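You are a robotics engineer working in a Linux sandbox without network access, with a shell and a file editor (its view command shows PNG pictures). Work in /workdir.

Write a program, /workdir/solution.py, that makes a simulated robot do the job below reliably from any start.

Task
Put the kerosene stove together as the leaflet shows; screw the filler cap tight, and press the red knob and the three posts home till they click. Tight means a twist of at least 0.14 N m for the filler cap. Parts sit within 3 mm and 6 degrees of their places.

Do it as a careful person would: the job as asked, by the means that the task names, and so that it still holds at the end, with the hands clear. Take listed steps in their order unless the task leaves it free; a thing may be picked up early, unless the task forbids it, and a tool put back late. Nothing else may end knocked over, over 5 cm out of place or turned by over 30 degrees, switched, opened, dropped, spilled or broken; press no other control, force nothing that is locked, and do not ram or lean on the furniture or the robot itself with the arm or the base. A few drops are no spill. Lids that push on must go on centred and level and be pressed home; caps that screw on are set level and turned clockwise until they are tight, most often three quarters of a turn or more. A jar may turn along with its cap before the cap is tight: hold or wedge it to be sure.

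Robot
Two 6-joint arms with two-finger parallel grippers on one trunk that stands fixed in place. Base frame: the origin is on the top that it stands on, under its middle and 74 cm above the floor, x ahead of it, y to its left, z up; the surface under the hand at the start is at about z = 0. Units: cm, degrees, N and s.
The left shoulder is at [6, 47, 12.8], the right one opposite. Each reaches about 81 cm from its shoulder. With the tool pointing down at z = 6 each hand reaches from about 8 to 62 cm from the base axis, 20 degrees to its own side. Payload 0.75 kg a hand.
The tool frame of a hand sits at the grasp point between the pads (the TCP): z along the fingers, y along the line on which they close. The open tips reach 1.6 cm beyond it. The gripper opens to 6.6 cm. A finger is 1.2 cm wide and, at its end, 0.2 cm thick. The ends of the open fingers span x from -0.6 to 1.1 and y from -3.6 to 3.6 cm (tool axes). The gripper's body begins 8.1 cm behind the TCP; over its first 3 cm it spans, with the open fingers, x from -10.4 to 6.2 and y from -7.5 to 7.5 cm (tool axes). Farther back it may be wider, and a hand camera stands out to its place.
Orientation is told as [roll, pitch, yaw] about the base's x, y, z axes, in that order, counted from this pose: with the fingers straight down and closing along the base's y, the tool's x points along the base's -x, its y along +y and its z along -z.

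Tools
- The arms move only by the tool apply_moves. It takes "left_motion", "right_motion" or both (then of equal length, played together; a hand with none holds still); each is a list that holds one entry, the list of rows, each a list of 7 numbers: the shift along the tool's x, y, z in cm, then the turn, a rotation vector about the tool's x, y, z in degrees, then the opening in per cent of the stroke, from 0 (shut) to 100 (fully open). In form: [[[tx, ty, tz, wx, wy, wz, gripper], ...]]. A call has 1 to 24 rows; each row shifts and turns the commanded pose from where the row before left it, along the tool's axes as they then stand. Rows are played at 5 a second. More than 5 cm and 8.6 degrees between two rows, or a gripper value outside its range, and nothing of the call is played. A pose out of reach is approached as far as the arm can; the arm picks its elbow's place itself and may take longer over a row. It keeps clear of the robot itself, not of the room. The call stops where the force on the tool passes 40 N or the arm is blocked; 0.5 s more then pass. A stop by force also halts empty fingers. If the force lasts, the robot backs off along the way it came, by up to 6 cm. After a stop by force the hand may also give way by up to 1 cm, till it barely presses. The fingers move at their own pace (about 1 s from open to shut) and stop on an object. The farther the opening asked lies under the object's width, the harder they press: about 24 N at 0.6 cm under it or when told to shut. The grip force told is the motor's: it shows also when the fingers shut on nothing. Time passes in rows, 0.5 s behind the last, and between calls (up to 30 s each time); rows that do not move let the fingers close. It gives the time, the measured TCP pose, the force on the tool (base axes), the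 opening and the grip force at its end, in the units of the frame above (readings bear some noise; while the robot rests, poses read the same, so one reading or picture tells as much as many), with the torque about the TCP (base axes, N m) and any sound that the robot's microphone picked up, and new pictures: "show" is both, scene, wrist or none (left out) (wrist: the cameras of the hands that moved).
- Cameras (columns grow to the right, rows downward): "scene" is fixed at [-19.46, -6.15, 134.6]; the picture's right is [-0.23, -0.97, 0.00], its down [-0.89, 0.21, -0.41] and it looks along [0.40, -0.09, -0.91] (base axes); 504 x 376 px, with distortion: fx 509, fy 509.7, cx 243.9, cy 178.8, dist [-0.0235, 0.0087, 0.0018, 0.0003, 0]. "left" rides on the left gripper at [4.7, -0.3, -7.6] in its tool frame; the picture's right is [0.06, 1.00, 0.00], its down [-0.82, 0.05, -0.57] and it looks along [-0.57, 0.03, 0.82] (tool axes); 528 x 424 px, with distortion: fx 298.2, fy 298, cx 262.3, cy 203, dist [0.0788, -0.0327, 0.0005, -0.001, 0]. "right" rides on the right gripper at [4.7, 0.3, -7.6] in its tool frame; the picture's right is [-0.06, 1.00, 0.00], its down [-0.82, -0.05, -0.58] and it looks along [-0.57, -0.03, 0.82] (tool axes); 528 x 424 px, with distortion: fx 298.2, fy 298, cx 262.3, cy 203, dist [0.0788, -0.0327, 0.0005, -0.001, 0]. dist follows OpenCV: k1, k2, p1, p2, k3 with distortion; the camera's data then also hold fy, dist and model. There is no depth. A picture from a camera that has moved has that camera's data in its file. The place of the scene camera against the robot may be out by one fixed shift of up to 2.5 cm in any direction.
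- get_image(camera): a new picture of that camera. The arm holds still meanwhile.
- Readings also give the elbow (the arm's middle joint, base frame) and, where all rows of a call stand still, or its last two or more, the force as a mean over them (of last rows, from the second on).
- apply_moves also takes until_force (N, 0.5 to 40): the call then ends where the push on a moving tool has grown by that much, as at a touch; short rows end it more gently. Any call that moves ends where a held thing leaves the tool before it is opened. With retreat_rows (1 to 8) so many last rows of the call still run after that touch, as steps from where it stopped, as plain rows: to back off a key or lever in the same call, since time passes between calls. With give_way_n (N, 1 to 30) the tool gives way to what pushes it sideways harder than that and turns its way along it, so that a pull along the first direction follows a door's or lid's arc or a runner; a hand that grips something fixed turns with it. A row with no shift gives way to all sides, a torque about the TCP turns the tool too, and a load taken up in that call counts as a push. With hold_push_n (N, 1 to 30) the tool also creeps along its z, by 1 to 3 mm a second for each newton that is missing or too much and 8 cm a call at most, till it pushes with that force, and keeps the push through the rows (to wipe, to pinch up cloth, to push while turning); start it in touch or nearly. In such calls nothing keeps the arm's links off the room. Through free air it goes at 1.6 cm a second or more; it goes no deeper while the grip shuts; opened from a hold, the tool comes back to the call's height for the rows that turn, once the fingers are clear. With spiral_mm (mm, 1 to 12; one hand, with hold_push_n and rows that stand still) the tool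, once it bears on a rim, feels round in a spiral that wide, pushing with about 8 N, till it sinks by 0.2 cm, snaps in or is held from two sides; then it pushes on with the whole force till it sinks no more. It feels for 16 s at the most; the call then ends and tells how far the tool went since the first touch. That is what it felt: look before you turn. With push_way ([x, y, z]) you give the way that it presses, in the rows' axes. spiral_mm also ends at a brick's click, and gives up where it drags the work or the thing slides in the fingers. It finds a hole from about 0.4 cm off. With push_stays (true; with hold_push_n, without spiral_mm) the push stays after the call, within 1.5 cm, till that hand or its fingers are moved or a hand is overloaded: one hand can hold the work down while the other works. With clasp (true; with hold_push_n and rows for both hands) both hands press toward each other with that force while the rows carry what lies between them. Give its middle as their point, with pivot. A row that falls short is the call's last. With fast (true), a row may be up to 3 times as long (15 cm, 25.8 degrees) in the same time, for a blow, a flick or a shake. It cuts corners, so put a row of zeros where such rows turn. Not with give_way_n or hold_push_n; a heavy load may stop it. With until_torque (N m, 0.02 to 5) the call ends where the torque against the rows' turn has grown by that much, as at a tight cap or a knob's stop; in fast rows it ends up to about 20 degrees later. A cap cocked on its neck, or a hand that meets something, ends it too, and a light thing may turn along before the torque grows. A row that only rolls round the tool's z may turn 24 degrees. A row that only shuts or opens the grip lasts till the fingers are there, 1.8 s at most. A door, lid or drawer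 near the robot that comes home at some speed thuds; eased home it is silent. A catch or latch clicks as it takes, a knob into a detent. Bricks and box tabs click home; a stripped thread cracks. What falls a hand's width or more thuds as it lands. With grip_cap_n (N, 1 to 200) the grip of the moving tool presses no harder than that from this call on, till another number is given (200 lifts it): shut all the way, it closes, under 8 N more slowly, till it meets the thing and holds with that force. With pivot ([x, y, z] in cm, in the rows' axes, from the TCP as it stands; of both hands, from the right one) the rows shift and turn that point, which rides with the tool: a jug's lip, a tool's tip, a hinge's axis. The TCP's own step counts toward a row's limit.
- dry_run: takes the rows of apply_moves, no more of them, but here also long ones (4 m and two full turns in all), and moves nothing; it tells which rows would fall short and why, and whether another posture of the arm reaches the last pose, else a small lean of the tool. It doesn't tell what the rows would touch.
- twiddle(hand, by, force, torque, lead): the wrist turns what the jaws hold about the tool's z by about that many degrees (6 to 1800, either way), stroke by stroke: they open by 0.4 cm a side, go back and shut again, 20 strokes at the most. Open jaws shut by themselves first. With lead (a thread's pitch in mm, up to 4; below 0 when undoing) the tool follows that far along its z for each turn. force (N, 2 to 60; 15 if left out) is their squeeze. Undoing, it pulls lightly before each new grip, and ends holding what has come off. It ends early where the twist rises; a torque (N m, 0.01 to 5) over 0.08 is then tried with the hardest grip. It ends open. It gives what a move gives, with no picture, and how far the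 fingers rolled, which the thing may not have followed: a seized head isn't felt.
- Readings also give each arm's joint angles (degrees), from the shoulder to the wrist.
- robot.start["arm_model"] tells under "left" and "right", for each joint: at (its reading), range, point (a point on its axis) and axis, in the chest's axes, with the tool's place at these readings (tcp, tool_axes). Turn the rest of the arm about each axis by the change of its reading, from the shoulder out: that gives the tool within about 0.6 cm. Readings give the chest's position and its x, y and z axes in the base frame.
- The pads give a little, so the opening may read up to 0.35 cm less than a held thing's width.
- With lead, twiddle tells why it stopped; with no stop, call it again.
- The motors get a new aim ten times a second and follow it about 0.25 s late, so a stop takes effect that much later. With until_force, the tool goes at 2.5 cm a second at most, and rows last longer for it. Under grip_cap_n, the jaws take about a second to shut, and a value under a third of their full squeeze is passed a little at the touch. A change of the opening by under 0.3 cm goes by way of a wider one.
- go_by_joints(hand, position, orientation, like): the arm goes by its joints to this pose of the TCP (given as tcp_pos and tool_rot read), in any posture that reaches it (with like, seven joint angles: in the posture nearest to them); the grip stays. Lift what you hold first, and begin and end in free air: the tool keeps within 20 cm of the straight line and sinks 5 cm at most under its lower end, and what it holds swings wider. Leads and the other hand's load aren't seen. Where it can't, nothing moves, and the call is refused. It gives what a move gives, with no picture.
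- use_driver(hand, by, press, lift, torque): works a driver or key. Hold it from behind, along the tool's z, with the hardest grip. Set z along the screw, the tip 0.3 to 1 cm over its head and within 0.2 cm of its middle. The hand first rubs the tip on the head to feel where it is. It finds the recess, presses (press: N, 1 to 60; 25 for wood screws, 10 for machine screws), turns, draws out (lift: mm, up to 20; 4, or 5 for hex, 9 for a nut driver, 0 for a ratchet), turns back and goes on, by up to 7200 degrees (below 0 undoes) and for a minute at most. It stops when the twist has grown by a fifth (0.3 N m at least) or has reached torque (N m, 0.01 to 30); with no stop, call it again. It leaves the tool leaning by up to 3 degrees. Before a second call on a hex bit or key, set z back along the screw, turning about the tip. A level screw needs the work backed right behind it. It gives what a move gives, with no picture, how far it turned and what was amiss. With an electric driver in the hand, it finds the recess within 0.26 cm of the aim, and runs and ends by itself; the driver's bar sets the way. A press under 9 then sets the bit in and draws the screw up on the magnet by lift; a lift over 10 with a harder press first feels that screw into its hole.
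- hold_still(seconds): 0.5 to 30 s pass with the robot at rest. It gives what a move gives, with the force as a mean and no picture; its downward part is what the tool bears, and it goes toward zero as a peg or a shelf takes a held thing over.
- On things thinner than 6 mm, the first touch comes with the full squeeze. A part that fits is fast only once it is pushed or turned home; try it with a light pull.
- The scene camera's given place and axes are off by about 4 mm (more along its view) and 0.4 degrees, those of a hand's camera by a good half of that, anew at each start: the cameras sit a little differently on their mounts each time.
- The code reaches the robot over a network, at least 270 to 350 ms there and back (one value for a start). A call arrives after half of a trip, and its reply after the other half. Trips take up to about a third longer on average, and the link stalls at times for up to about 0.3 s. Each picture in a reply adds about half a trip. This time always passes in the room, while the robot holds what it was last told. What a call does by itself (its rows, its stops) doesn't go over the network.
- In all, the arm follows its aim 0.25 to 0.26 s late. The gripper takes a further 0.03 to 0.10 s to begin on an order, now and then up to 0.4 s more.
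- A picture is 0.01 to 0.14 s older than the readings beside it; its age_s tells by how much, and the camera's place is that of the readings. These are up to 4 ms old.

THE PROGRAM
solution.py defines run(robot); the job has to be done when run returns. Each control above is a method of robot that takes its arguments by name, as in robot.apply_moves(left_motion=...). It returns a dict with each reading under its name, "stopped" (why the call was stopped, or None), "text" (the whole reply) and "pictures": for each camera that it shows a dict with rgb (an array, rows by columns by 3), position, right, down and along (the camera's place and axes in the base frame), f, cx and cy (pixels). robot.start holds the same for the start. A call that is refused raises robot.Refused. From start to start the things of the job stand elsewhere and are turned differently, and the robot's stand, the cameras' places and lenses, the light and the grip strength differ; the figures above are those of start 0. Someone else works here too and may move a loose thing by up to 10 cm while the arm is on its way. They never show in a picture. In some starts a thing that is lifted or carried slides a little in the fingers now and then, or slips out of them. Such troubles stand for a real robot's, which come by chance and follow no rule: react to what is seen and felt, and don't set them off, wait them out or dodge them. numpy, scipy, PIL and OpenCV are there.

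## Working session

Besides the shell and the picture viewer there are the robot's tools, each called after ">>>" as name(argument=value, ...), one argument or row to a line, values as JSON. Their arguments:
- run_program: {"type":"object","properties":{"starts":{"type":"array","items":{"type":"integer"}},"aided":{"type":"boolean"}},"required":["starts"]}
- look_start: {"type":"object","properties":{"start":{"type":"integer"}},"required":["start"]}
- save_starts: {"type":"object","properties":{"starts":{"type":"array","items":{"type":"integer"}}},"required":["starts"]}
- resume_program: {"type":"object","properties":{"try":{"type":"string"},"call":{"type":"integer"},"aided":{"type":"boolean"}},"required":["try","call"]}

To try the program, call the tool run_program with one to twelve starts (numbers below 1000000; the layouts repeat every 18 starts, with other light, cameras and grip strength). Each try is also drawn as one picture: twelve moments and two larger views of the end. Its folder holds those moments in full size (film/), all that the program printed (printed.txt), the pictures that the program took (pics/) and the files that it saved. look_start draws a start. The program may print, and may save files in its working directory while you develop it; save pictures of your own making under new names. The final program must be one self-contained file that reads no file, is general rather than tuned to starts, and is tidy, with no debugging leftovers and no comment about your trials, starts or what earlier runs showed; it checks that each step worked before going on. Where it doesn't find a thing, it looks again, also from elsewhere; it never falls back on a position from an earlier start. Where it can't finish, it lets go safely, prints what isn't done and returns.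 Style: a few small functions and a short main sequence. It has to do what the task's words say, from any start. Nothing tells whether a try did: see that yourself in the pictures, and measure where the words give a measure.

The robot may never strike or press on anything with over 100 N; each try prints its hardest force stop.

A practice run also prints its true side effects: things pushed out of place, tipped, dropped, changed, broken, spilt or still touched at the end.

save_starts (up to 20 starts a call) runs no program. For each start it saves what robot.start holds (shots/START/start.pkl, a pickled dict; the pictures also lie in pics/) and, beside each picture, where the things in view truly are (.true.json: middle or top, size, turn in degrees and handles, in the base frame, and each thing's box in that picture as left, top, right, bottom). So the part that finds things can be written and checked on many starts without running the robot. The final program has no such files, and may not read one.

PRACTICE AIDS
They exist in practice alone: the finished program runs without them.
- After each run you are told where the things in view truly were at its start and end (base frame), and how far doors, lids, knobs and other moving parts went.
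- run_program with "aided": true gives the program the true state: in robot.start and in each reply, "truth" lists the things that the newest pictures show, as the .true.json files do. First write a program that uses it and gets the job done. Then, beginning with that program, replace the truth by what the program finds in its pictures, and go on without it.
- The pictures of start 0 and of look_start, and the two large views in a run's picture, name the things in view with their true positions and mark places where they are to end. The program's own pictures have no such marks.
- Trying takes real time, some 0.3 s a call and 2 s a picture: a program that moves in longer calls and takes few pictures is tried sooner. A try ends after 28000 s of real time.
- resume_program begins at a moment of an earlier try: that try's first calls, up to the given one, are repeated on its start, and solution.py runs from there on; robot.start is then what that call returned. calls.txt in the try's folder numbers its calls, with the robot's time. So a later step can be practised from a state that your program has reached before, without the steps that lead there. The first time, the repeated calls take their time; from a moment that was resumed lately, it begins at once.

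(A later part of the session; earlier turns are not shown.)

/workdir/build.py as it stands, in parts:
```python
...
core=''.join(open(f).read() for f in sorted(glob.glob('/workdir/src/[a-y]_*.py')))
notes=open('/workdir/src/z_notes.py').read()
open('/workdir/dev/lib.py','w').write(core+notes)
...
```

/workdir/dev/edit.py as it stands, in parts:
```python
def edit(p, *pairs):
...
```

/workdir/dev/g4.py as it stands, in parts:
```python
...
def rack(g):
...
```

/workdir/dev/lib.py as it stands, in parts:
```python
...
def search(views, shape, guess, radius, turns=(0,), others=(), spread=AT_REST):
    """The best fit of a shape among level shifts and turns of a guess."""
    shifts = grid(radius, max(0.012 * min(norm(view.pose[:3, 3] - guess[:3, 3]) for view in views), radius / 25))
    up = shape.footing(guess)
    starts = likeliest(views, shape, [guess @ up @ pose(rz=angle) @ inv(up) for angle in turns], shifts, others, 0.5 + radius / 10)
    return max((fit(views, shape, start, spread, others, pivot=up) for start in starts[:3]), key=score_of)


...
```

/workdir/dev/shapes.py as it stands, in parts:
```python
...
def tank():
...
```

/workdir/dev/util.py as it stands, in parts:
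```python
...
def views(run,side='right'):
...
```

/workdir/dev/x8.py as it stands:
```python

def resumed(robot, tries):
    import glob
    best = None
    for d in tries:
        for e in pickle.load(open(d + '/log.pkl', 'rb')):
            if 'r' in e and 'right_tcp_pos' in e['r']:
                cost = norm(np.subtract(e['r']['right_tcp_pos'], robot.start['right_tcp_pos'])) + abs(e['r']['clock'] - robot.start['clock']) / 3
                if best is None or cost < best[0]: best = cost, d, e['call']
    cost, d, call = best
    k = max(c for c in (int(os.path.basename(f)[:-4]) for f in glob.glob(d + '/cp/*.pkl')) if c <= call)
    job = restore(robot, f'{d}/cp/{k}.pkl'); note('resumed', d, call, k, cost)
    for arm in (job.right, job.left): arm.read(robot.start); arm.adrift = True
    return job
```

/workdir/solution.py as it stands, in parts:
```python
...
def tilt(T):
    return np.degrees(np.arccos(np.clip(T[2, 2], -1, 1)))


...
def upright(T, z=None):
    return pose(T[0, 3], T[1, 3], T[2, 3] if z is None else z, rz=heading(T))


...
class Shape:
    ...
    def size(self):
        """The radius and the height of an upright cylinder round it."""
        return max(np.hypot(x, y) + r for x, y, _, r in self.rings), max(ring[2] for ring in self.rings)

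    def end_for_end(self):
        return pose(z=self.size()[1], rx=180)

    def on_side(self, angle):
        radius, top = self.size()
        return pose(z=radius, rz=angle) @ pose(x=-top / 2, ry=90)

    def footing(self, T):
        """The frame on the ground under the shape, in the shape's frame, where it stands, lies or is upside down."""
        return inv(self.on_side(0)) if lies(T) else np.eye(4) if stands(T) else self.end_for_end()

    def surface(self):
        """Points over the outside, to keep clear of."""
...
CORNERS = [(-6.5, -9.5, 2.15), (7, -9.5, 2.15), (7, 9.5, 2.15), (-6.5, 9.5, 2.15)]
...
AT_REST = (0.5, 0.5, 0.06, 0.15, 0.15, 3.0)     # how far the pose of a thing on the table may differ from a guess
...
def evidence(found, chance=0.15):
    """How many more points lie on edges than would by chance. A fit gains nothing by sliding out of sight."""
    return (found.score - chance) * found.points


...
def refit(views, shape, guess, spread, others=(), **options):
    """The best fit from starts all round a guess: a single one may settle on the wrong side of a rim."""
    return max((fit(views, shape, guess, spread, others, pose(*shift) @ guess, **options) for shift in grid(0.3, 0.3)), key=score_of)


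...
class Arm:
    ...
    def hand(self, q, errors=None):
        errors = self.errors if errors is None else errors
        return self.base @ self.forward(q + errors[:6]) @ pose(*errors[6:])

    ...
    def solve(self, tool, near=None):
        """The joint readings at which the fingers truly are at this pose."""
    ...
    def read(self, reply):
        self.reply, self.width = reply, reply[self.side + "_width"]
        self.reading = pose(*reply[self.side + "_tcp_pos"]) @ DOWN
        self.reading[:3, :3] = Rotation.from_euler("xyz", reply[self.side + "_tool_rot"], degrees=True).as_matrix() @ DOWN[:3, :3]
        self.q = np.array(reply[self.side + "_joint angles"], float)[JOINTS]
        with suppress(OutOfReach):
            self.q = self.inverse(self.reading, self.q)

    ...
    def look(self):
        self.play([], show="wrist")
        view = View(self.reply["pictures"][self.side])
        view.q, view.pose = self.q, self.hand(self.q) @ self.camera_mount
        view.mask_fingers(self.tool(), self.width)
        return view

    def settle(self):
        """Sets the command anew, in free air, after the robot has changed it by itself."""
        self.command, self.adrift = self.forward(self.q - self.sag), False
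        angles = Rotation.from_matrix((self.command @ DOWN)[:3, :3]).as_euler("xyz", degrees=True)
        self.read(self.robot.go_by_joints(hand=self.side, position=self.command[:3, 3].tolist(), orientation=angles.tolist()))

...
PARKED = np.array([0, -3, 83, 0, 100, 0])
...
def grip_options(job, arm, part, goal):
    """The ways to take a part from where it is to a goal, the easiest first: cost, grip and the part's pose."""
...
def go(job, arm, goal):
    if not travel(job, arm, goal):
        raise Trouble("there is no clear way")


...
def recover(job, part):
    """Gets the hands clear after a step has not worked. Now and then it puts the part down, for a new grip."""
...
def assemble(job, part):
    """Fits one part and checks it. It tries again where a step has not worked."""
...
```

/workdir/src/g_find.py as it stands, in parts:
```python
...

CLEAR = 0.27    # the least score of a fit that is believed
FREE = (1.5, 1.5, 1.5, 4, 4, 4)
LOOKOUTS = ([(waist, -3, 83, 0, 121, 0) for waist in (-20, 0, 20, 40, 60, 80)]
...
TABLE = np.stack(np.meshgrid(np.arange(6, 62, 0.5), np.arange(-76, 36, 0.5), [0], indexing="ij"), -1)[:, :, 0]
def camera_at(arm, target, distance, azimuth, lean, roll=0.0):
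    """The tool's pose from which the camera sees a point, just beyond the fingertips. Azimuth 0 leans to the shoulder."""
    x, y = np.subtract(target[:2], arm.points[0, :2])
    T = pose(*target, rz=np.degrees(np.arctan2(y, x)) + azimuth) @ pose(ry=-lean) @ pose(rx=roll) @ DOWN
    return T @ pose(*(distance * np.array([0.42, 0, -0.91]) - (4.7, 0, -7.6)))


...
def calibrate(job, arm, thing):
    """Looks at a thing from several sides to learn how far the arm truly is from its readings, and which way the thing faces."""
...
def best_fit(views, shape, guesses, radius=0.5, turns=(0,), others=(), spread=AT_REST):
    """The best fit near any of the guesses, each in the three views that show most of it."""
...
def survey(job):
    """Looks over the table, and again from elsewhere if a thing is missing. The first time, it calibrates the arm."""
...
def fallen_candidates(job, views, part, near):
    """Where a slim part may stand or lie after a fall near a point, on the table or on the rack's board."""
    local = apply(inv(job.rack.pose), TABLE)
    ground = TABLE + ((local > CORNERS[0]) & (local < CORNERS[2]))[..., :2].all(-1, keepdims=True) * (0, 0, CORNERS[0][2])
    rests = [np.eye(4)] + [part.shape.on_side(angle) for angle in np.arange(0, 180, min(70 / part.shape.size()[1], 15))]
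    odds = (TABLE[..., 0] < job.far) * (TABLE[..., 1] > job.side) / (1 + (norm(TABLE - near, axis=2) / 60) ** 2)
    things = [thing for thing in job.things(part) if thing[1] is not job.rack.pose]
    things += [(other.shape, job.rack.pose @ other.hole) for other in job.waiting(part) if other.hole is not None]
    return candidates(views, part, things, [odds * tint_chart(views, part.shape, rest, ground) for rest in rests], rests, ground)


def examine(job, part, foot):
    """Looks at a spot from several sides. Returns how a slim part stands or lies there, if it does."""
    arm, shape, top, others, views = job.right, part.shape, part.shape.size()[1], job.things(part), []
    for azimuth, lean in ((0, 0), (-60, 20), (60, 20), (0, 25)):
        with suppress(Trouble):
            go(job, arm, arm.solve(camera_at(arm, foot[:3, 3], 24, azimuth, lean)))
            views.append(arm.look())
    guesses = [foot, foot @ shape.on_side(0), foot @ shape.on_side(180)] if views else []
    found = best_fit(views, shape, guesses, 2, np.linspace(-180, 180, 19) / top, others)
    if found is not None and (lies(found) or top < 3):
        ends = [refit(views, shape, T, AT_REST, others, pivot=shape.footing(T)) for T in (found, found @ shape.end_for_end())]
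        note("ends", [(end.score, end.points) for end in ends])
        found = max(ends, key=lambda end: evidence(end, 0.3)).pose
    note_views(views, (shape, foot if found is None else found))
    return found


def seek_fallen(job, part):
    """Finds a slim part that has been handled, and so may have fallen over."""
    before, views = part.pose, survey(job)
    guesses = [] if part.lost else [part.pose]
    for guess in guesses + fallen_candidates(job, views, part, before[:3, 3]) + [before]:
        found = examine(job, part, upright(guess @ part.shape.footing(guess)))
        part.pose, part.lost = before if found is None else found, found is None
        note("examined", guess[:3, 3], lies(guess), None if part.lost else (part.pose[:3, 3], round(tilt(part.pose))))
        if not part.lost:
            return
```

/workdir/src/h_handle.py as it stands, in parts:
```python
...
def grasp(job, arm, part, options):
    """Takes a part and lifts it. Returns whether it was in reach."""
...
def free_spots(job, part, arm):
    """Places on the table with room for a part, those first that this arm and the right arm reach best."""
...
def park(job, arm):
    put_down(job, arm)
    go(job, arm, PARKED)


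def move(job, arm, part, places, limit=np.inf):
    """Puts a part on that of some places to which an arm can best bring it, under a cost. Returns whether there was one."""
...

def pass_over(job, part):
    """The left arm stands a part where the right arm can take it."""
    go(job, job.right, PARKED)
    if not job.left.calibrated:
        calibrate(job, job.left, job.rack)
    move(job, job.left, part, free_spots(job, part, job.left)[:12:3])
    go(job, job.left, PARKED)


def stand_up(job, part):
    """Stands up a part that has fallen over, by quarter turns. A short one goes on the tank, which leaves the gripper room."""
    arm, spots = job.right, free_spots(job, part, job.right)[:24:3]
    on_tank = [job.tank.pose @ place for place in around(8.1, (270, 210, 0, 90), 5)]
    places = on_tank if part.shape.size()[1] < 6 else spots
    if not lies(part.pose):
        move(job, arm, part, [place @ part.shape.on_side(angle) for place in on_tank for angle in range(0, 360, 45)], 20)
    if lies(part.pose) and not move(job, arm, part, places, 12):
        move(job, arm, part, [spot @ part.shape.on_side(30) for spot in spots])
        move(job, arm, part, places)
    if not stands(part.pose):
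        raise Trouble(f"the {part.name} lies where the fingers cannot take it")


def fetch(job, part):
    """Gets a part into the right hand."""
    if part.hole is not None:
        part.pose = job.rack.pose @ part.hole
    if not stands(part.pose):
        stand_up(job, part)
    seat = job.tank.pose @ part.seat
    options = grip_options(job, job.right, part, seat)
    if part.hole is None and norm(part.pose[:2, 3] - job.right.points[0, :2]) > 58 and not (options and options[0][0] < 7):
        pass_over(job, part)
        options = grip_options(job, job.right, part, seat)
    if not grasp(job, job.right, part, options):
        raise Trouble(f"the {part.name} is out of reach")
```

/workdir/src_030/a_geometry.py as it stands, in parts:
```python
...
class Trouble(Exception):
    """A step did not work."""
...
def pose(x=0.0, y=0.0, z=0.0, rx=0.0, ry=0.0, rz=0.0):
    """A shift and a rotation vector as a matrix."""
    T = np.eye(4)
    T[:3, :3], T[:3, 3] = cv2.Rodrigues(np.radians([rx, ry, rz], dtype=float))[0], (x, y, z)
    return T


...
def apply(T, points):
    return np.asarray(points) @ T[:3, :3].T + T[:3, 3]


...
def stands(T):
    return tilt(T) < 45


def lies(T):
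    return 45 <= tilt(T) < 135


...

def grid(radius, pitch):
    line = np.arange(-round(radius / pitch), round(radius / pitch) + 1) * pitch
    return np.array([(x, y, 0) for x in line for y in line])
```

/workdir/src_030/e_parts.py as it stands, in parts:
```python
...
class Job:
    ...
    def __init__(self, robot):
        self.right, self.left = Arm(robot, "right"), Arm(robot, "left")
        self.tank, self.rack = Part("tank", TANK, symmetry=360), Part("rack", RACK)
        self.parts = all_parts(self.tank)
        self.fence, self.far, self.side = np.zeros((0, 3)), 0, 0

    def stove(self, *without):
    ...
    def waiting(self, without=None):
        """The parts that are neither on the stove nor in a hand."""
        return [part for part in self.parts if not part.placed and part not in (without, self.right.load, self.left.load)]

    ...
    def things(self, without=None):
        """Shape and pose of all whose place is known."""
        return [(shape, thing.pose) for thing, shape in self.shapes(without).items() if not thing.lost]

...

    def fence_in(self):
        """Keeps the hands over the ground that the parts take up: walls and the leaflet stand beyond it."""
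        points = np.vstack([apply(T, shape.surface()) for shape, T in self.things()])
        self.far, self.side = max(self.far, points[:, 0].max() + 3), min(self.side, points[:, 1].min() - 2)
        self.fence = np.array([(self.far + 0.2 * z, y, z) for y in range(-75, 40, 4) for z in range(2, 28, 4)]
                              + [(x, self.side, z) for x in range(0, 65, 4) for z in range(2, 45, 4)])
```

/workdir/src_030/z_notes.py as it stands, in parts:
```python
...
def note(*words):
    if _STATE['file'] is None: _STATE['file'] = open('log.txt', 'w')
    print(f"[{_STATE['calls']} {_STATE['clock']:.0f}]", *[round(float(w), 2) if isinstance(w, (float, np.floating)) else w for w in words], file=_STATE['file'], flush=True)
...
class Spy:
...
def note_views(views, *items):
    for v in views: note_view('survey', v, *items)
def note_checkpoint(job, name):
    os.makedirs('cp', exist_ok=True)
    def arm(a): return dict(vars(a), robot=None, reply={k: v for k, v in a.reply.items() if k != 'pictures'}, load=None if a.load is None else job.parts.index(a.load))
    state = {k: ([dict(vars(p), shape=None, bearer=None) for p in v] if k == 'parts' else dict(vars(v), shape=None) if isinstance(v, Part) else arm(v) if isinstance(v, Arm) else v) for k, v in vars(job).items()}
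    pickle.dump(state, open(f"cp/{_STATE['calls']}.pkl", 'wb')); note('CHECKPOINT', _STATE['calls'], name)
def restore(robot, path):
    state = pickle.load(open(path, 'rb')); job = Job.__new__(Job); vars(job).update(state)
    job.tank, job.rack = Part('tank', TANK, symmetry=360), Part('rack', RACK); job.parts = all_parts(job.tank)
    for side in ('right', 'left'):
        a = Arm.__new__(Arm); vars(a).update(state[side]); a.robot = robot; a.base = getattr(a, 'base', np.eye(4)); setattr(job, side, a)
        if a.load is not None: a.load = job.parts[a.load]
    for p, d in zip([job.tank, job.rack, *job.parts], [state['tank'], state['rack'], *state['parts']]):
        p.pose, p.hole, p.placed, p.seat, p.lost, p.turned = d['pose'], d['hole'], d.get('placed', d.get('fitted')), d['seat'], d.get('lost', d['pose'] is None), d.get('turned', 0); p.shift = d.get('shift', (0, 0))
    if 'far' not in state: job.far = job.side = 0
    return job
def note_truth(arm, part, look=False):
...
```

View /workdir/v/a.png

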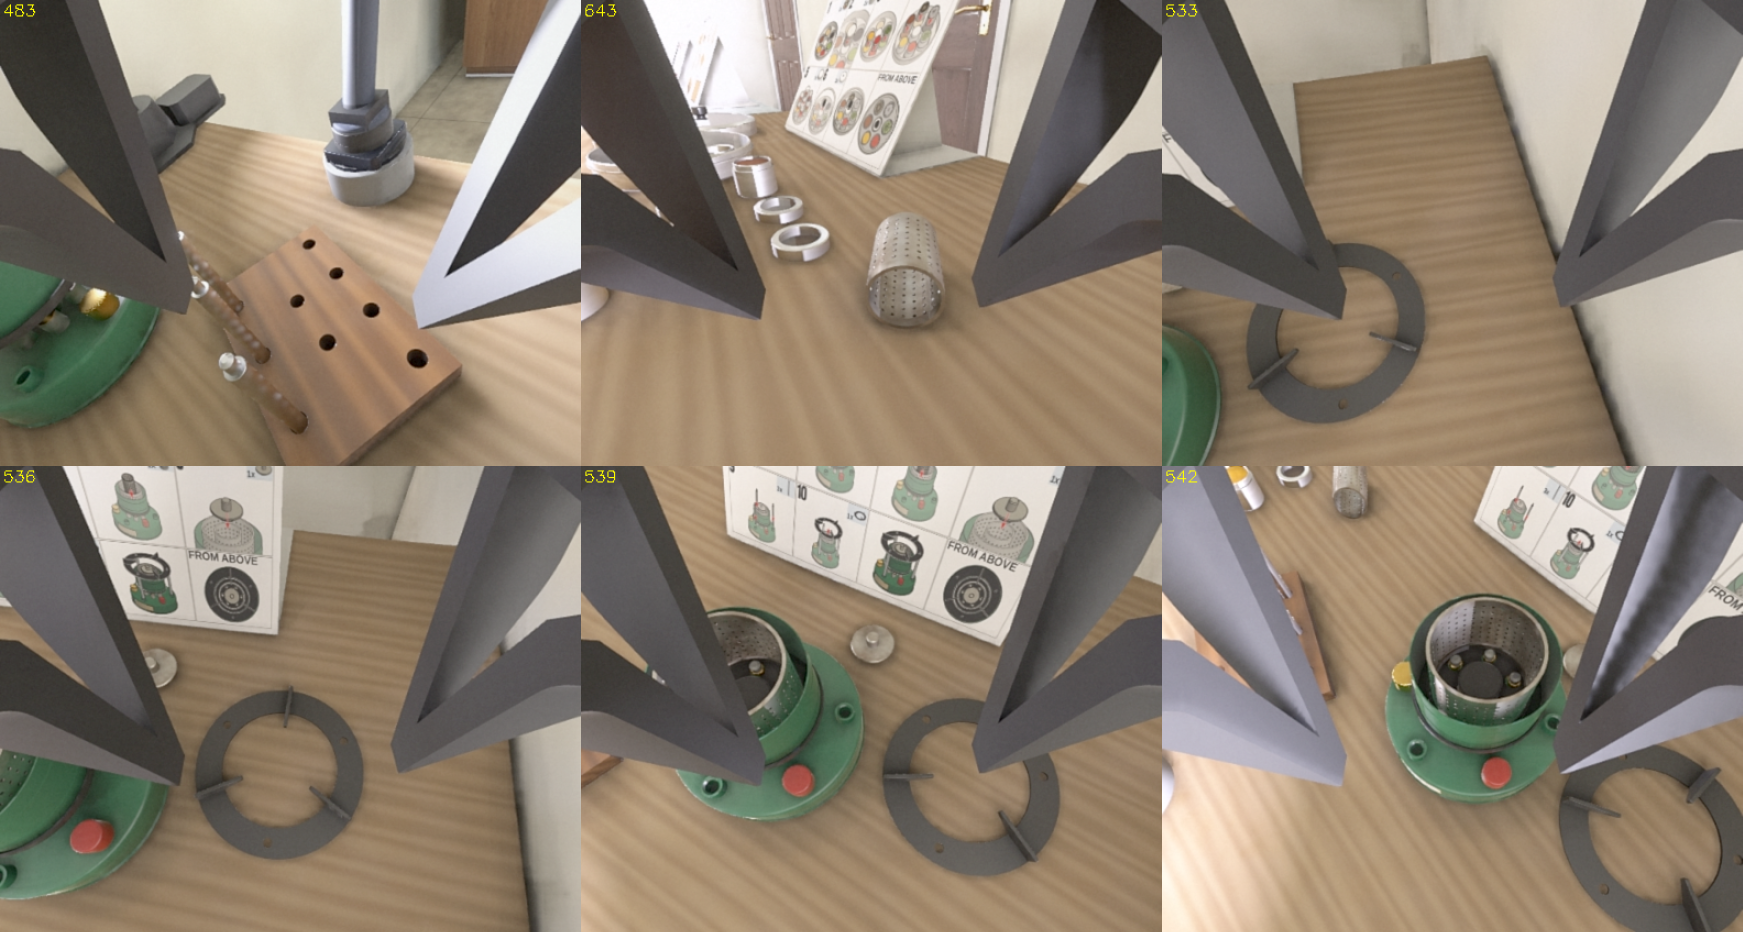

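```bash
cd /workdir && python3 - <<'EOF'
import sys; sys.path.insert(0,'dev')
from edit import edit
edit('e_parts.py',("        self.fence, self.far, self.side = np.zeros((0, 3)), 0, 0\n","        self.fence, self.corners = np.zeros((0, 3)), np.zeros((2, 3))\n"),
(("    def fence_in","XXXX"[:0]),'''    def fence_in(self):
        """Keeps the hands over the ground that the parts take up: walls and the leaflet stand beyond it."""
        points = np.vstack([apply(T, shape.surface()) for shape, T in self.things()])
        self.corners = np.minimum(self.corners[0], points.min(0) - 2), np.maximum(self.corners[1], points.max(0) + (3, 6, 0))
        (_, side, _), (far, _, _) = self.corners
        self.fence = np.array([(far + 0.2 * z, y, z) for y in range(-75, 40, 4) for z in range(2, 28, 4)]
                              + [(x, side, z) for x in range(0, 65, 4) for z in range(2, 45, 4)])


'''))
edit('g_find.py',("    odds = (TABLE[..., 0] < job.far) * (TABLE[..., 1] > job.side) / (1 + (norm(TABLE - near, axis=2) / 60) ** 2)\n",
"    odds = within(TABLE, *job.corners) / (1 + (norm(TABLE - near, axis=2) / 60) ** 2)\n"),
('''    local = apply(inv(job.rack.pose), TABLE)
    ground = TABLE + ((local > CORNERS[0]) & (local < CORNERS[2]))[..., :2].all(-1, keepdims=True) * (0, 0, CORNERS[0][2])
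''','''    ground = TABLE + within(apply(inv(job.rack.pose), TABLE), CORNERS[0], CORNERS[2])[..., None] * (0, 0, CORNERS[0][2])
'''),
('''    for azimuth, lean in ((0, 0), (-60, 20), (60, 20), (0, 25)):
        with suppress(Trouble):
            go(job, arm, arm.solve(camera_at(arm, foot[:3, 3], 24, azimuth, lean)))
            views.append(arm.look())
''','''    for standpoint in ((24, 0, 0), (24, -60, 20), (24, 60, 20), (24, 0, 25), (30, -25, 45), (30, 25, 45)):
        with suppress(Trouble):
            if len(views) < 4:
                go(job, arm, arm.solve(camera_at(arm, foot[:3, 3], *standpoint)))
                views.append(arm.look())
'''),
("    guesses = [] if part.lost else [part.pose]\n","    guesses = [] if part.lost or not within(part.pose[:3, 3], *job.corners) else [part.pose]\n"))
edit('a_geometry.py',("def grid(radius",'''def within(points, low, high):
    return ((points > low) & (points < high))[..., :2].all(-1)


def grid(radius'''))
edit('h_handle.py',(("def pass_over","def stand_up"),'''def pass_over(job, part):
    """The left arm puts a part, the way up that it is, where the right arm can take it."""
    go(job, job.right, PARKED)
    if not job.left.calibrated:
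        calibrate(job, job.left, job.rack)
    rests = [pose(rz=angle) @ inv(part.shape.footing(part.pose)) for angle in (range(0, 360, 60) if lies(part.pose) else [0])]
    move(job, job.left, part, [spot @ rest for spot in free_spots(job, part, job.left)[:12:3] for rest in rests])
    go(job, job.left, PARKED)


'''),
(("def fetch",""),'''def fetch(job, part):
    """Gets a part into the right hand."""
    seat = job.tank.pose @ part.seat
    if part.hole is not None:
        part.pose = job.rack.pose @ part.hole
    elif norm(part.pose[:2, 3] - job.right.points[0, :2]) > 58:
        if not any(cost < 7 for cost, _, _ in grip_options(job, job.right, part, seat)):
            pass_over(job, part)
    if not stands(part.pose):
        stand_up(job, part)
    if not grasp(job, job.right, part, grip_options(job, job.right, part, seat)):
        raise Trouble(f"the {part.name} is out of reach")


'''))
edit('z_notes.py',("    if 'far' not in state: job.far = job.side = 0\n","    if 'corners' not in state: job.corners = np.array([(0, state.get('side', 0), 0), (state.get('far', 0), 0, 0)]); job.tank.pose is None or job.fence_in()\n"))
EOF
tail -5 src/e_parts.py | cat -A | cut -c1-60; cat > dev/x12.py <<'EOF'
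def run(robot):
    job = resumed(robot, ['/workdir/runs/030_start115'])
    part = job.waiting()[0]; part.lost = True; job.left.opening = 0
    recover(job, part)
    for part in job.waiting():
        note_checkpoint(job, part.name); assemble(job, part)
    park(job, job.right)
EOF
python3 build.py dev/x8.py dev/x12.py && python3 -c "import ast;ast.parse(open('solution.py').read())"
```

```text
        (_, side, _), (far, _, _) = self.corners$
        self.fence = np.array([(far + 0.2 * z, y, z) for y i
                              + [(x, side, z) for x in range
$
$
```

>>> resume_program(
  try="030_start115",
  call=492,
  aided=true,
)

```text
start 115: the program ran to its end; ended at 3671 s after 1283 calls; force stops 2, the hardest at 50 N; side effects: none; picture: runs/034_start115/film.png
truly, at the start (base frame, cm): stove tank middle [34.1, -18.3, 4.3], turned -91.0 degrees; wick tube middle [18.7, 15.2, 3.1], turned 68.0 degrees; wick tube middle [16.8, 10.6, 3.1], turned 68.0 degrees; wick tube middle [15.0, 5.9, 3.1], turned 68.0 degrees; wick tube middle [13.1, 1.3, 3.1], turned 68.0 degrees; wick tube middle [21.0, 8.9, 3.1], turned 68.0 degrees; wick tube middle [19.1, 4.3, 3.1], turned 68.0 degrees; burner plate middle [42.8, 0.9, 1.0], turned -97.0 degrees; narrow sleeve middle [40.6, 16.7, 3.6], turned 107.0 degrees; wide sleeve middle [38.1, -57.5, 3.6], turned 68.0 degrees; heat shield middle [22.2, -54.9, 3.0], turned 68.0 degrees; flame spreader middle [49.4, -22.5, 1.2], turned 101.0 degrees; pot ring middle [39.5, -40.0, 1.2], turned -90.0 degrees; steel post middle [26.9, 10.3, 7.2], turned 68.0 degrees; steel post middle [24.7, 4.7, 7.2], turned 68.0 degrees; steel post middle [22.5, -0.8, 7.2], turned 68.0 degrees
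truly, at the end (base frame, cm): stove tank middle [34.0, -18.4, 4.3], turned -90.0 degrees; wick tube middle [36.9, -20.1, 7.6], turned 161.0 degrees; wick tube middle [36.9, -16.7, 7.6], turned 14.0 degrees; burner plate middle [33.9, -18.4, 9.6], turned -150.0 degrees; narrow sleeve middle [44.5, 20.6, 2.4], turned 144.0 degrees; wide sleeve middle [34.0, -18.4, 12.5], turned 113.0 degrees; heat shield middle [34.0, -18.4, 11.9], turned 174.0 degrees; flame spreader middle [49.4, -22.5, 1.2], turned 101.0 degrees; pot ring middle [39.5, -40.0, 1.2], turned -90.0 degrees; steel post middle [26.7, 10.0, 7.2], turned 69.0 degrees; steel post middle [24.6, 4.3, 7.2], turned 70.0 degrees; steel post middle [21.3, -1.8, 7.1], turned 72.0 degrees; filler cap middle [30.0, -11.6, 6.2], turned 74.0 degrees; wick knob middle [30.0, -25.2, 6.4], turned 62.0 degrees; turmeric cup middle [33.3, 30.6, 2.0], turned 85.0 degrees; cup lid middle [40.5, 31.1, 0.6], turned 90.0 degrees
r
    move(job, job.left, part, [spot @ rest for spot in free_spots(job, part, job.left)[:12:3] for rest in rests])
    ~~~~^^^^^^^^^^^^^^^^^^^^^^^^^^^^^^^^^^^^^^^^^^^^^^^^^^^^^^^^^^^^^^^^^^^^^^^^^^^^^^^^^^^^^^^^^^^^^^^^^^^^^^^^^
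  File "solution.py", line 1228, in move
    if grasp(job, arm, part, options):
       ~~~~~^^^^^^^^^^^^^^^^^^^^^^^^^
  File "solution.py", line 1140, in grasp
    sight(job, arm, part)
    ~~~~~^^^^^^^^^^^^^^^^
  File "solution.py", line 1119, in sight
    raise Trouble(f"the {part.name} is not where it was")
<run_path>.Trouble: the narrow sleeve is not where it was
```

```bash
cd /workdir; grep -E "grasp|found|pre narrow|TROUBLE|examined|ends|stopped|survey narrow|place |adjust|cal " runs/034_start115/log.txt | cut -c1-210 | head -80
```

```text
[1 1004]   >> apply_moves stops so far: 1, the hardest at 50 N | stopped in row 6 (right hand): the force on the tool passed its limit at 50 N (the readings are from after the stop); the commanded pose is now t
[3 1008]   >> apply_moves stops so far: 2, the hardest at 50 N | stopped in row 7 (left hand): the force on the tool passed its limit at 40 N (the readings are from after the stop); the commanded pose is now th
[40 1064] survey narrow sleeve None
[70 1114] survey narrow sleeve (array([31.39, 30.52]), 0)
[74 1138] examined [31.39 30.52  0.  ] False (array([31.43, 31.65,  0.  ]), 0)
[80 1155] view 22 cal 0.50
[80 1155] adjust [-0.41  0.01 -0.05  1.5  -0.34 -0.14  0.02  0.01  0.03  1.7  -2.84  0.25] [20.25  6.24] -20.81 rms 0.07
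[83 1160] view 23 cal 0.52
[83 1160] adjust [-0.18  0.26 -0.72  4.44 -0.84  0.07  0.03  0.31  0.09  0.25 -0.25 -0.13] [19.55  5.39] -21.17 rms 0.22
[86 1166] view 24 cal 0.51
[86 1166] adjust [-0.05  0.11 -0.99  4.35 -0.16 -0.22 -0.1   0.37  0.32  0.13 -0.32  0.38] [19.37  5.52] -22.18 rms 0.39
[89 1172] view 25 cal 0.56
[89 1172] adjust [-0.   -0.18 -0.56  4.35 -0.42 -0.17 -0.22  0.36  0.27  0.12 -0.21  0.3 ] [19.34  5.47] -22.06 rms 0.57
[92 1180] view 26 cal 0.55
[92 1180] adjust [ 0.02 -0.27 -0.3   4.19 -0.57 -0.15 -0.19  0.39  0.2   0.27 -0.24  0.26] [19.39  5.55] -21.98 rms 0.58
[95 1186] view 27 cal 0.59
[95 1186] adjust [ 0.   -0.33 -0.25  4.22 -0.61 -0.1  -0.19  0.35  0.21  0.2  -0.26  0.17] [19.39  5.54] -21.82 rms 0.58
[95 1186] place [38.  0.  0.] 0.4
[95 1186] grasp narrow sleeve cost 0.4 lean 16.0 heading -38.33 [31.43 31.65  0.  ]
[98 1198] found 0.25 119 [-1.8  -0.56  0.    0.    0.    0.  ]
[98 1198] view 28 pre narrow sleeve 0.25
[98 1198] TROUBLE the narrow sleeve is not where it was
[135 1255] survey narrow sleeve None
[165 1304] survey narrow sleeve (array([31.45, 30.62]), -38)
[169 1323] ends [(np.float64(0.3520800703331014), 204), (np.float64(0.34874131067313857), 204)]
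[169 1323] examined [31.45 30.62  0.  ] False (array([32.56, 28.98,  2.4 ]), 90)
[172 1332] place [41.8  -3.12  2.39] 0.53
[172 1332] grasp narrow sleeve cost 0.53 lean 80.0 heading -30.82 [32.56 28.98  2.4 ]
[175 1343] found 0.43 79 [ 0.   -1.83  0.47 -4.29 -0.    0.  ]
[175 1343] view 50 pre narrow sleeve 0.43
[179 1354] TROUBLE the fingers missed the narrow sleeve
[188 1372] place [41.8  -3.12  2.39] 0.54
[188 1372] grasp narrow sleeve cost 5.61 lean 60.0 heading -58.56 [32.98 30.83  2.4 ]
[191 1383] found 0.31 115 [ 0.    0.18 -0.36  8.54 -0.   -0.  ]
[191 1383] view 51 pre narrow sleeve 0.31
[195 1394] TROUBLE the fingers missed the narrow sleeve
[204 1412] place [41.8  -3.12  2.39] 0.47
[204 1412] grasp narrow sleeve cost 0.47 lean 80.0 heading 164.94 [33.25 30.52  2.39]
[207 1421] found 0.24 174 [-0.    0.01 -0.76  5.68  0.    0.  ]
[207 1421] view 52 pre narrow sleeve 0.24
[207 1421] TROUBLE the narrow sleeve is not where it was
[244 1478] survey narrow sleeve None
[274 1526] survey narrow sleeve (array([23.39, 30.82]), 0)
[274 1526] examined [23.39 30.82  0.  ] False None
[282 1556] examined [32.24 26.98  2.39] True None
[290 1575] examined [33.95 29.43  2.39] True None
[298 1594] examined [32.5 28.   0. ] False None
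[306 1614] examined [32.84 31.9   2.39] True None
[306 1614] examined [29.65 28.66  2.39] True None
[306 1614] examined [33.25 30.52  2.39] True None
[309 1624] place [41.8  -3.12  2.39] 0.48
[309 1624] grasp narrow sleeve cost 0.48 lean 80.0 heading 164.94 [33.25 30.52  2.39]
[312 1633] found 0.23 178 [-0.01 -0.02 -0.67  6.23  0.    0.  ]
[312 1633] view 81 pre narrow sleeve 0.23
[312 1633] TROUBLE the narrow sleeve is not where it was
[349 1690] survey narrow sleeve None
[379 1738] survey narrow sleeve (array([23.4 , 30.86]), 0)
[379 1738] examined [23.4  30.86  0.  ] False None
[387 1770] examined [32.84 28.4   2.39] True None
[395 1790] examined [31.65 25.66  2.39] True None
[403 1810] examined [35.12 31.28  2.39] True None
[411 1829] examined [34.24 26.98  2.39] True None
[414 1834] examined [30.5 30.5  0. ] False None
[414 1834] examined [33.25 30.52  2.39] True None
[417 1843] place [41.8  -3.12  2.39] 0.47
[417 1843] grasp narrow sleeve cost 0.47 lean 80.0 heading 164.94 [33.25 30.52  2.39]
[420 1852] found 0.22 174 [-0.01  0.19 -0.67  3.55  0.   -0.  ]
[420 1852] view 111 pre narrow sleeve 0.22
[420 1852] TROUBLE the narrow sleeve is not where it was
[457 1910] survey narrow sleeve None
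[487 1957] survey narrow sleeve (array([23.41, 30.88]), 0)
[487 1957] examined [23.41 30.88  0.  ] False None
[495 1989] examined [32.24 26.98  2.39] True None
[503 2008] examined [34.45 29.43  2.39] True None
[511 2028] ends [(np.float64(0.34406779164182977), 402), (np.float64(0.32232673717849314), 343)]
[511 2028] examined [32.5 28.   0. ] False (array([37.98, 29.59,  2.38]), 90)
[514 2038] place [41.8  -3.12  2.39] 0.74
[514 2038] grasp narrow sleeve cost 0.74 lean 80.0 heading 4.53 [37.98 29.59  2.38]
[517 2050] found 0.25 164 [ 0.   -1.05 -0.95  5.78 -0.   -0.  ]
[517 2050] view 138 pre narrow sleeve 0.25
```

```bash
cd /workdir && for f in runs/028_start*/log.txt runs/029_start*/log.txt runs/030_start106/log.txt runs/030_start115/log.txt runs/034_start115/log.txt; do python3 - $f <<'EOF'
import sys,re
fits=[]; name=''
for l in open(sys.argv[1]):
    m=re.search(r'\]    fit (\S+) (\S+)',l)
    if m: fits.append((float(m[2]),float(m[1])))
    elif 'survey' in l and 'view' not in l: fits=[]
    m=re.search(r'CHECKPOINT \d+ (.*)|grasp (.*) cost',l)
    if m: name=m[1] or m[2]
    if 'examined' in l:
        if 'None' not in l: print(sys.argv[1][5:17],name,'merit,score',max(fits[-3:]),l.split('examined')[1].strip()[:90])
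        fits=[]
EOF
done
```

```text
028_start0/l cap  merit,score (0.39, 0.66) [ 22.06 -30.55   0.  ] False (array([ 21.84, -30.82,   0.  ]), np.False_)
028_start0/l tube merit,score (0.19, 0.53) [17.5   3.    2.15] False (array([17.41,  2.85,  2.15]), np.False_)
028_start0/l tube merit,score (0.16, 0.5) [19.53  1.4   2.74] True (array([24.19,  2.17,  2.74]), np.True_)
028_start0/l post merit,score (0.18, 0.53) [42.23 -2.65  0.6 ] True (array([32.22,  5.62,  0.6 ]), np.True_)
028_start2/l knob merit,score (0.21, 0.52) [ 30.57 -38.95   0.  ] False (array([ 30.55, -37.99,   1.29]), np.True_)
028_start2/l tube merit,score (0.27, 0.6) [18.6  8.6  0. ] False (array([18.73,  8.52,  0.  ]), np.False_)
028_start2/l tube merit,score (0.1, 0.39) [ 13.79 -10.02   2.74] True (array([12.78, -5.01,  2.74]), np.True_)
028_start2/l post merit,score (0.26, 0.68) [ 33.83 -12.5    0.6 ] True (array([ 31.75, -12.45,   0.6 ]), np.True_)
028_start4/l cap  merit,score (0.34, 0.62) [ 20.37 -20.63   0.  ] False (array([ 20.3 , -20.66,   0.  ]), np.False_)
028_start4/l tube merit,score (0.14, 0.5) [17.09 -5.87  2.74] True (array([18.43, -0.96,  2.74]), np.True_)
028_start4/l tube merit,score (0.12, 0.46) [31.46 -5.14  0.59] True (array([26.2 , -3.95,  0.59]), np.True_)
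028_start4/l post merit,score (0.16, 0.46) [37.52 -6.41  0.6 ] True (array([26.14, -4.17,  0.6 ]), np.True_)
028_start4/l post merit,score (0.13, 0.43) [38.87 -7.5   0.6 ] True (array([26.13, -4.17,  0.6 ]), np.True_)
028_start6/l knob merit,score (0.29, 0.61) [ 17.32 -51.86   0.  ] False (array([ 17.66, -52.82,   1.29]), np.True_)
028_start6/l tube merit,score (0.24, 0.43) [ 27.54 -75.54   0.59] True (array([ 21.27, -73.71,   0.59]), np.True_)
028_start6/l tube merit,score (0.19, 0.54) [ 23.   -10.     2.15] False (array([23.17, -9.87,  2.15]), np.False_)
029_start92/ knob merit,score (0.23, 0.59) [ 15.94 -42.45   0.  ] False (array([ 14.53, -42.87,   1.29]), 90)
029_start92/ cap  merit,score (0.33, 0.63) [ 21.06 -38.6    0.  ] False (array([ 21.05, -38.49,   1.78]), 180)
029_start92/ cap  merit,score (0.1, 0.37) [ 38.5 -32.    0. ] False (array([ 38.21, -30.46,   1.8 ]), 180)
029_start92/ cap  merit,score (0.11, 0.32) [ 38.21 -30.46   1.8 ] False (array([ 39.35, -29.48,   1.39]), 90)
029_start92/ tube merit,score (0.2, 0.59) [11.88  5.79  0.59] True (array([7.8 , 9.  , 0.58]), 90)
029_start92/ post merit,score (0.11, 0.49) [ 27.62 -11.62   0.  ] False (array([ 27.5 , -11.59,   0.  ]), 0)
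029_start93/ cap  merit,score (0.36, 0.63) [ 19.67 -33.7   -0.01] False (array([ 19.67, -33.59,   1.81]), 180)
029_start94/ knob merit,score (0.14, 0.36) [ 29.68 -48.73   0.  ] False (array([ 29.63, -49.01,  -0.  ]), 0)
029_start94/ knob merit,score (0.15, 0.36) [ 29.71 -48.72  -0.  ] False (array([ 29.91, -48.89,   0.  ]), 0)
029_start94/ knob merit,score (0.16, 0.47) [ 29.52 -48.25   0.  ] False (array([ 30.46, -48.74,   1.3 ]), 90)
029_start94/ cap  merit,score (0.09, 0.37) [28.  -8.5  0. ] False (array([29.91, -9.59,  1.39]), 90)
029_start94/ tube merit,score (0.18, 0.59) [ 7.68 -9.02  0.59] True (array([ 7.43, -9.11,  0.6 ]), 90)
029_start94/ tube merit,score (0.16, 0.54) [19.5   7.    2.15] False (array([19.7 ,  7.22,  2.15]), 0)
029_start94/ post merit,score (0.12, 0.51) [24.37 -3.01  0.  ] False (array([24.37, -2.93,  0.  ]), 0)
029_start95/ knob merit,score (0.25, 0.57) [ 20.7  -38.46   0.  ] False (array([ 20.98, -39.51,   1.27]), 90)
029_start95/ cap  merit,score (0.44, 0.74) [ 21.19 -24.95   0.  ] False (array([ 21.24, -24.92,  -0.02]), 0)
029_start95/ tube merit,score (0.15, 0.52) [20.75  0.32  2.74] True (array([20.85, -0.09,  2.77]), 90)
030_start115 narrow sleeve merit,score (0.18, 0.52) [40.11 18.44  2.39] True (array([46.27, 23.8 ,  2.42]), 90)
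034_start115 narrow sleeve merit,score (0.1, 0.36) [31.39 30.52  0.  ] False (array([31.43, 31.65,  0.  ]), 0)
034_start115 narrow sleeve merit,score (0.11, 0.35) [31.45 30.62  0.  ] False (array([32.56, 28.98,  2.4 ]), 90)
034_start115 narrow sleeve merit,score (0.09, 0.32) [32.5 28.   0. ] False (array([37.98, 29.59,  2.38]), 90)
034_start115 narrow sleeve merit,score (0.09, 0.36) [33. 28.  0.] False (array([30.69, 28.73,  2.39]), 90)
034_start115 narrow sleeve merit,score (0.09, 0.35) [30.69 28.73  2.39] True (array([37.89, 30.37,  2.38]), 90)
034_start115 narrow sleeve merit,score (0.09, 0.33) [32.5 27.   0. ] False (array([37.71, 29.3 ,  2.38]), 90)
034_start115 narrow sleeve merit,score (0.09, 0.34) [32.5 27.5  0. ] False (array([37.99, 29.64,  2.38]), 90)
034_start115 narrow sleeve merit,score (0.09, 0.31) [37.99 29.64  2.38] True (array([38.07, 29.74,  2.38]), 90)
034_start115 narrow sleeve merit,score (0.09, 0.34) [38.07 29.74  2.38] True (array([30.79, 28.76,  2.39]), 90)
```

```bash
cd /workdir && python3 - <<'EOF'
import sys; sys.path.insert(0,'dev')
from edit import edit
edit('e_parts.py',("        self.fence, self.corners = np.zeros((0, 3)), np.zeros((2, 3))\n","        self.fence, self.far, self.side = np.zeros((0, 3)), 0, 0\n        self.area = None    # two corners of the ground that the parts took up at first\n"),
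(("    def fence_in",""),'''    def fence_in(self):
        """Keeps the hands over the ground that the parts take up: walls and the leaflet stand beyond it."""
        points = np.vstack([apply(T, shape.surface()) for shape, T in self.things()])
        self.area = self.area or (points.min(0) - (9, 2, 0), points.max(0) + (3, 4, 0))
        self.far, self.side = max(self.far, points[:, 0].max() + 3), min(self.side, points[:, 1].min() - 2)
        self.fence = np.array([(self.far + 0.2 * z, y, z) for y in range(-75, 40, 4) for z in range(2, 28, 4)]
                              + [(x, self.side, z) for x in range(0, 65, 4) for z in range(2, 45, 4)])


'''))
edit('g_find.py',("within(TABLE, *job.corners)","within(TABLE, *job.area)"),
(("def examine",""),'''def examine(job, part, foot):
    """Looks at a spot from several sides. Returns the fit of a slim part that stands or lies there, if there is one."""
    arm, shape, top, others, views = job.right, part.shape, part.shape.size()[1], job.things(part), []
    for standpoint in ((24, 0, 0), (24, -60, 20), (24, 60, 20), (24, 0, 25), (30, -25, 45), (30, 25, 45)):
        with suppress(Trouble):
            if len(views) < 4:
                go(job, arm, arm.solve(camera_at(arm, foot[:3, 3], *standpoint)))
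                views.append(arm.look())
    guesses = [foot, foot @ shape.on_side(0), foot @ shape.on_side(180)] if views else []
    found = best_fit(views, shape, guesses, 2, np.linspace(-180, 180, 19) / top, others)
    note_views(views, (shape, foot if found is None else found))
    if found is None:
        return None
    ends = (found, found @ shape.end_for_end()) if lies(found) or top < 3 else (found,)
    fits = [refit(views, shape, T, AT_REST, others, pivot=shape.footing(T)) for T in ends]
    note("ends", [(round(float(end.score), 2), end.points) for end in fits])
    return max(fits, key=lambda end: evidence(end, 0.3))


def seek_fallen(job, part):
    """Finds a slim part that has been handled, and so may have fallen over. A faint likeness counts only among the parts."""
    before, views, best = part.pose, survey(job), None
    guesses = [] if part.lost else [part.pose]
    for guess in guesses + fallen_candidates(job, views, part, before[:3, 3]) + [before]:
        found = examine(job, part, upright(guess @ part.shape.footing(guess)))
        note("examined", guess[:3, 3], lies(guess), found and (found.pose[:3, 3], round(tilt(found.pose)), found.score))
        if found and (found.score > SURE or within(found.pose[:3, 3], *job.area)):
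            best = max(best or found, found, key=score_of)
            if best.score > SURE:
                break
    part.pose, part.lost = best.pose if best else before, not best


'''),
("CLEAR = 0.27    # the least score of a fit that is believed\n","CLEAR, SURE = 0.27, 0.42    # the least score of a fit that is believed, and of one that needs no second thought\n"))
edit('z_notes.py',(("    if 'corners' not in state","    return job"),"    if 'area' not in state:\n        job.area = None; job.far, job.side = state.get('far', 0), state.get('side', 0)\n        if job.tank.pose is not None: job.fence_in(); job.area = job.area[0], np.maximum(job.area[1], (0, 24, 0))\n"))
s=open('dev/x8.py').read().replace("arm.read(robot.start); arm.adrift = True","arm.read(robot.start); arm.settle()"); open('dev/x8.py','w').write(s)
EOF
cat > dev/x12.py <<'EOF'
def run(robot):
    job = resumed(robot, ['/workdir/runs/030_start115'])
    part = job.waiting()[0]; part.lost = True; job.left.opening = 0; part.failures = 1
    globals()['ATTEMPTS'] = 5
    recover(job, part)
    for part in job.waiting():
        note_checkpoint(job, part.name); assemble(job, part)
    park(job, job.right)
EOF
python3 build.py dev/x8.py dev/x12.py && python3 -c "import ast;ast.parse(open('solution.py').read())"
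```

```text
(no output)
```

>>> resume_program(
  try="030_start115",
  call=492,
  aided=true,
)

```text
start 115: the program ran to its end; ended at 1441 s after 196 calls; force stops 0; side effects: none; picture: runs/035_start115/film.png
truly, at the start (base frame, cm): stove tank middle [34.1, -18.3, 4.3], turned -91.0 degrees; wick tube middle [18.7, 15.2, 3.1], turned 68.0 degrees; wick tube middle [16.8, 10.6, 3.1], turned 68.0 degrees; wick tube middle [15.0, 5.9, 3.1], turned 68.0 degrees; wick tube middle [13.1, 1.3, 3.1], turned 68.0 degrees; wick tube middle [21.0, 8.9, 3.1], turned 68.0 degrees; wick tube middle [19.1, 4.3, 3.1], turned 68.0 degrees; burner plate middle [42.8, 0.9, 1.0], turned -97.0 degrees; narrow sleeve middle [40.6, 16.7, 3.6], turned 107.0 degrees; wide sleeve middle [38.1, -57.5, 3.6], turned 68.0 degrees; heat shield middle [22.2, -54.9, 3.0], turned 68.0 degrees; flame spreader middle [49.4, -22.5, 1.2], turned 101.0 degrees; pot ring middle [39.5, -40.0, 1.2], turned -90.0 degrees; steel post middle [26.9, 10.3, 7.2], turned 68.0 degrees; steel post middle [24.7, 4.7, 7.2], turned 68.0 degrees; steel post middle [22.5, -0.8, 7.2], turned 68.0 degrees
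truly, at the end (base frame, cm): stove tank middle [34.0, -18.4, 4.3], turned -90.0 degrees; wick tube middle [36.9, -20.1, 7.6], turned 161.0 degrees; wick tube middle [31.1, -20.1, 7.6], turned 45.0 degrees; wick tube middle [34.0, -15.0, 7.6], turned -44.0 degrees; wick tube middle [36.9, -16.7, 7.6], turned 14.0 degrees; burner plate middle [33.9, -18.4, 9.6], turned -150.0 degrees; narrow sleeve middle [16.4, -24.0, 2.4], turned 120.0 degrees; wide sleeve middle [34.0, -18.4, 12.5], turned 113.0 degrees; heat shield middle [34.0, -18.4, 11.9], turned 174.0 degrees; flame spreader middle [49.4, -22.5, 1.2], turned 101.0 degrees; pot ring middle [39.5, -40.0, 1.2], turned -90.0 degrees; steel post middle [26.7, 10.0, 7.2], turned 69.0 degrees; steel post middle [24.6, 4.3, 7.2], turned 70.0 degrees; steel post middle [22.5, -1.3, 7.2], turned 70.0 degrees; filler cap middle [30.0, -11.6, 6.2], turned 74.0 degrees; wick knob middle [30.0, -25.2, 6.4], turned 62.0 degrees
e 1608, in note_run
    try: main(Spy(robot))
         ~~~~^^^^^^^^^^^^
  File "solution.py", line 1658, in run
    note_checkpoint(job, part.name); assemble(job, part)
                                     ~~~~~~~~^^^^^^^^^^^
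  File "solution.py", line 1547, in assemble
    fetch(job, part)
    ~~~~~^^^^^^^^^^^
  File "solution.py", line 1271, in fetch
    stand_up(job, part)
    ~~~~~~~~^^^^^^^^^^^
  File "solution.py", line 1259, in stand_up
    raise Trouble(f"the {part.name} lies where the fingers cannot take it")
<run_path>.Trouble: the narrow sleeve lies where the fingers cannot take it
```

```bash
cd /workdir; grep -E "grasp|found|pre narrow|TROUBLE|examined|ends|>>|survey narrow|place |closed|set down|load " runs/035_start115/log.txt | cut -c1-260 | head -80
```

```text
[39 1060] survey narrow sleeve None
[69 1108] survey narrow sleeve (array([31.42, 30.53]), 0)
[72 1131] ends [(0.36, 200)]
[72 1131] examined [31.42 30.53  0.  ] False (array([31.47, 31.68,  0.02]), 0, np.float64(0.36498857678787927))
[75 1139] ends [(0.54, 204), (0.54, 208)]
[75 1139] examined [40.11 18.44  2.39] True (array([42.06, 17.96,  2.42]), 90, np.float64(0.5383722848283499))
[96 1186] place [41.8  -3.12  2.39] 1.62
[96 1186] grasp narrow sleeve cost 1.62 lean 80.01 heading -125.76 [42.06 17.96  2.42]
[99 1199] found 0.47 118 [-0.   -0.08 -0.17  0.28 -0.   -0.  ]
[99 1199] view 29 pre narrow sleeve 0.47
[102 1207] closed 4.62 23.0 off [ 0.11 -0.02  0.27 -0.01  0.02  0.14]
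[106 1215] load 0.63 186 [ 0.07 -0.    0.21  0.01 -0.22 -0.59] kept 0.63 slid 0.63
[108 1218] set down 0.3 2.51 [4.0, -3.6, 4.2]
[109 1220] set down 0.0 2.53 [2.3, -4.6, 4.3]
[110 1221] set down -0.3 2.38 [-0.4, 0.6, 8.4]
[115 1232] place [ 12.88 -25.8    2.39] 3.36
[115 1232] grasp narrow sleeve cost 3.36 lean 100.0 heading 120.0 [41.84 -3.31  2.39]
[119 1248] found 0.58 116 [-0.04  0.64 -0.04  0.    0.01  0.  ]
[119 1248] view 30 pre narrow sleeve 0.58
[122 1256] closed 4.65 22.6 off [ 0.06 -0.02 -0.07 -0.07  0.17  0.3 ]
[127 1271] load 0.63 112 [ 0.01 -0.01  0.01 -0.   -0.08  0.14] kept 0.63 slid 0.63
[129 1274] set down 0.3 2.85 [-0.7, 0.3, 0.9]
[130 1276] set down 0.0 2.53 [-0.5, -0.4, 0.9]
[131 1277] set down -0.3 2.38 [-0.8, -0.2, 7.6]
[134 1282] TROUBLE the narrow sleeve lies where the fingers cannot take it
[137 1294] place [ 12.88 -25.8    2.39] 2.34
[137 1294] grasp narrow sleeve cost 2.83 lean 100.0 heading 30.0 [ 12.92 -25.65   2.39]
[141 1311] found 0.64 150 [-0.03  0.01  0.    0.31  0.01 -0.  ]
[141 1311] view 31 pre narrow sleeve 0.64
[144 1318] closed 4.65 22.9 off [-0.05  0.04 -0.08 -0.17 -0.07  0.06]
[148 1324] load 0.65 199 [-0.04 -0.   -0.01 -0.   -0.03  0.44] kept 0.65 slid 0.65
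[150 1327] set down 0.3 2.77 [-0.2, 0.4, 0.9]
[151 1328] set down 0.0 2.47 [0.5, 0.3, 1.2]
[152 1330] set down -0.3 2.38 [-2.2, -5.5, 14.3]
[155 1335] TROUBLE the narrow sleeve lies where the fingers cannot take it
[158 1347] place [ 12.88 -25.8    2.39] 2.34
[158 1347] grasp narrow sleeve cost 3.6 lean 80.0 heading 30.0 [ 12.91 -25.77   2.39]
[162 1364] found 0.57 154 [-0.01 -0.    0.02  0.14 -0.01  0.  ]
[162 1364] view 32 pre narrow sleeve 0.57
[165 1372] closed 4.65 23.3 off [-0.07 -0.12  0.15  0.03  0.09 -0.42]
[169 1377] load 0.64 195 [-0.06 -0.    0.01  0.   -0.05  0.38] kept 0.64 slid 0.64
[171 1381] set down 0.3 2.62 [0.3, 0.0, 0.3]
[172 1382] set down 0.0 2.38 [-0.7, -2.4, 2.0]
[173 1383] set down -0.3 2.36 [1.9, -1.2, 13.7]
[176 1388] TROUBLE the narrow sleeve lies where the fingers cannot take it
[179 1400] place [ 12.88 -25.8    2.39] 2.34
[179 1400] grasp narrow sleeve cost 6.68 lean 90.0 heading 30.0 [ 12.96 -25.71   2.39]
[183 1418] found 0.68 195 [-0.04 -0.02 -0.03  0.12  0.03 -0.  ]
[183 1418] view 33 pre narrow sleeve 0.68
[186 1425] closed 4.65 22.7 off [ 0.04  0.02  0.12 -0.18  0.36 -0.04]
[190 1431] load 0.63 197 [-0.01  0.    0.   -0.   -0.29  0.04] kept 0.63 slid 0.63
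[192 1434] set down 0.3 2.68 [0.1, 0.8, 0.5]
[193 1435] set down 0.0 2.42 [-0.5, -1.1, 7.8]
[196 1440] TROUBLE the narrow sleeve lies where the fingers cannot take it
```

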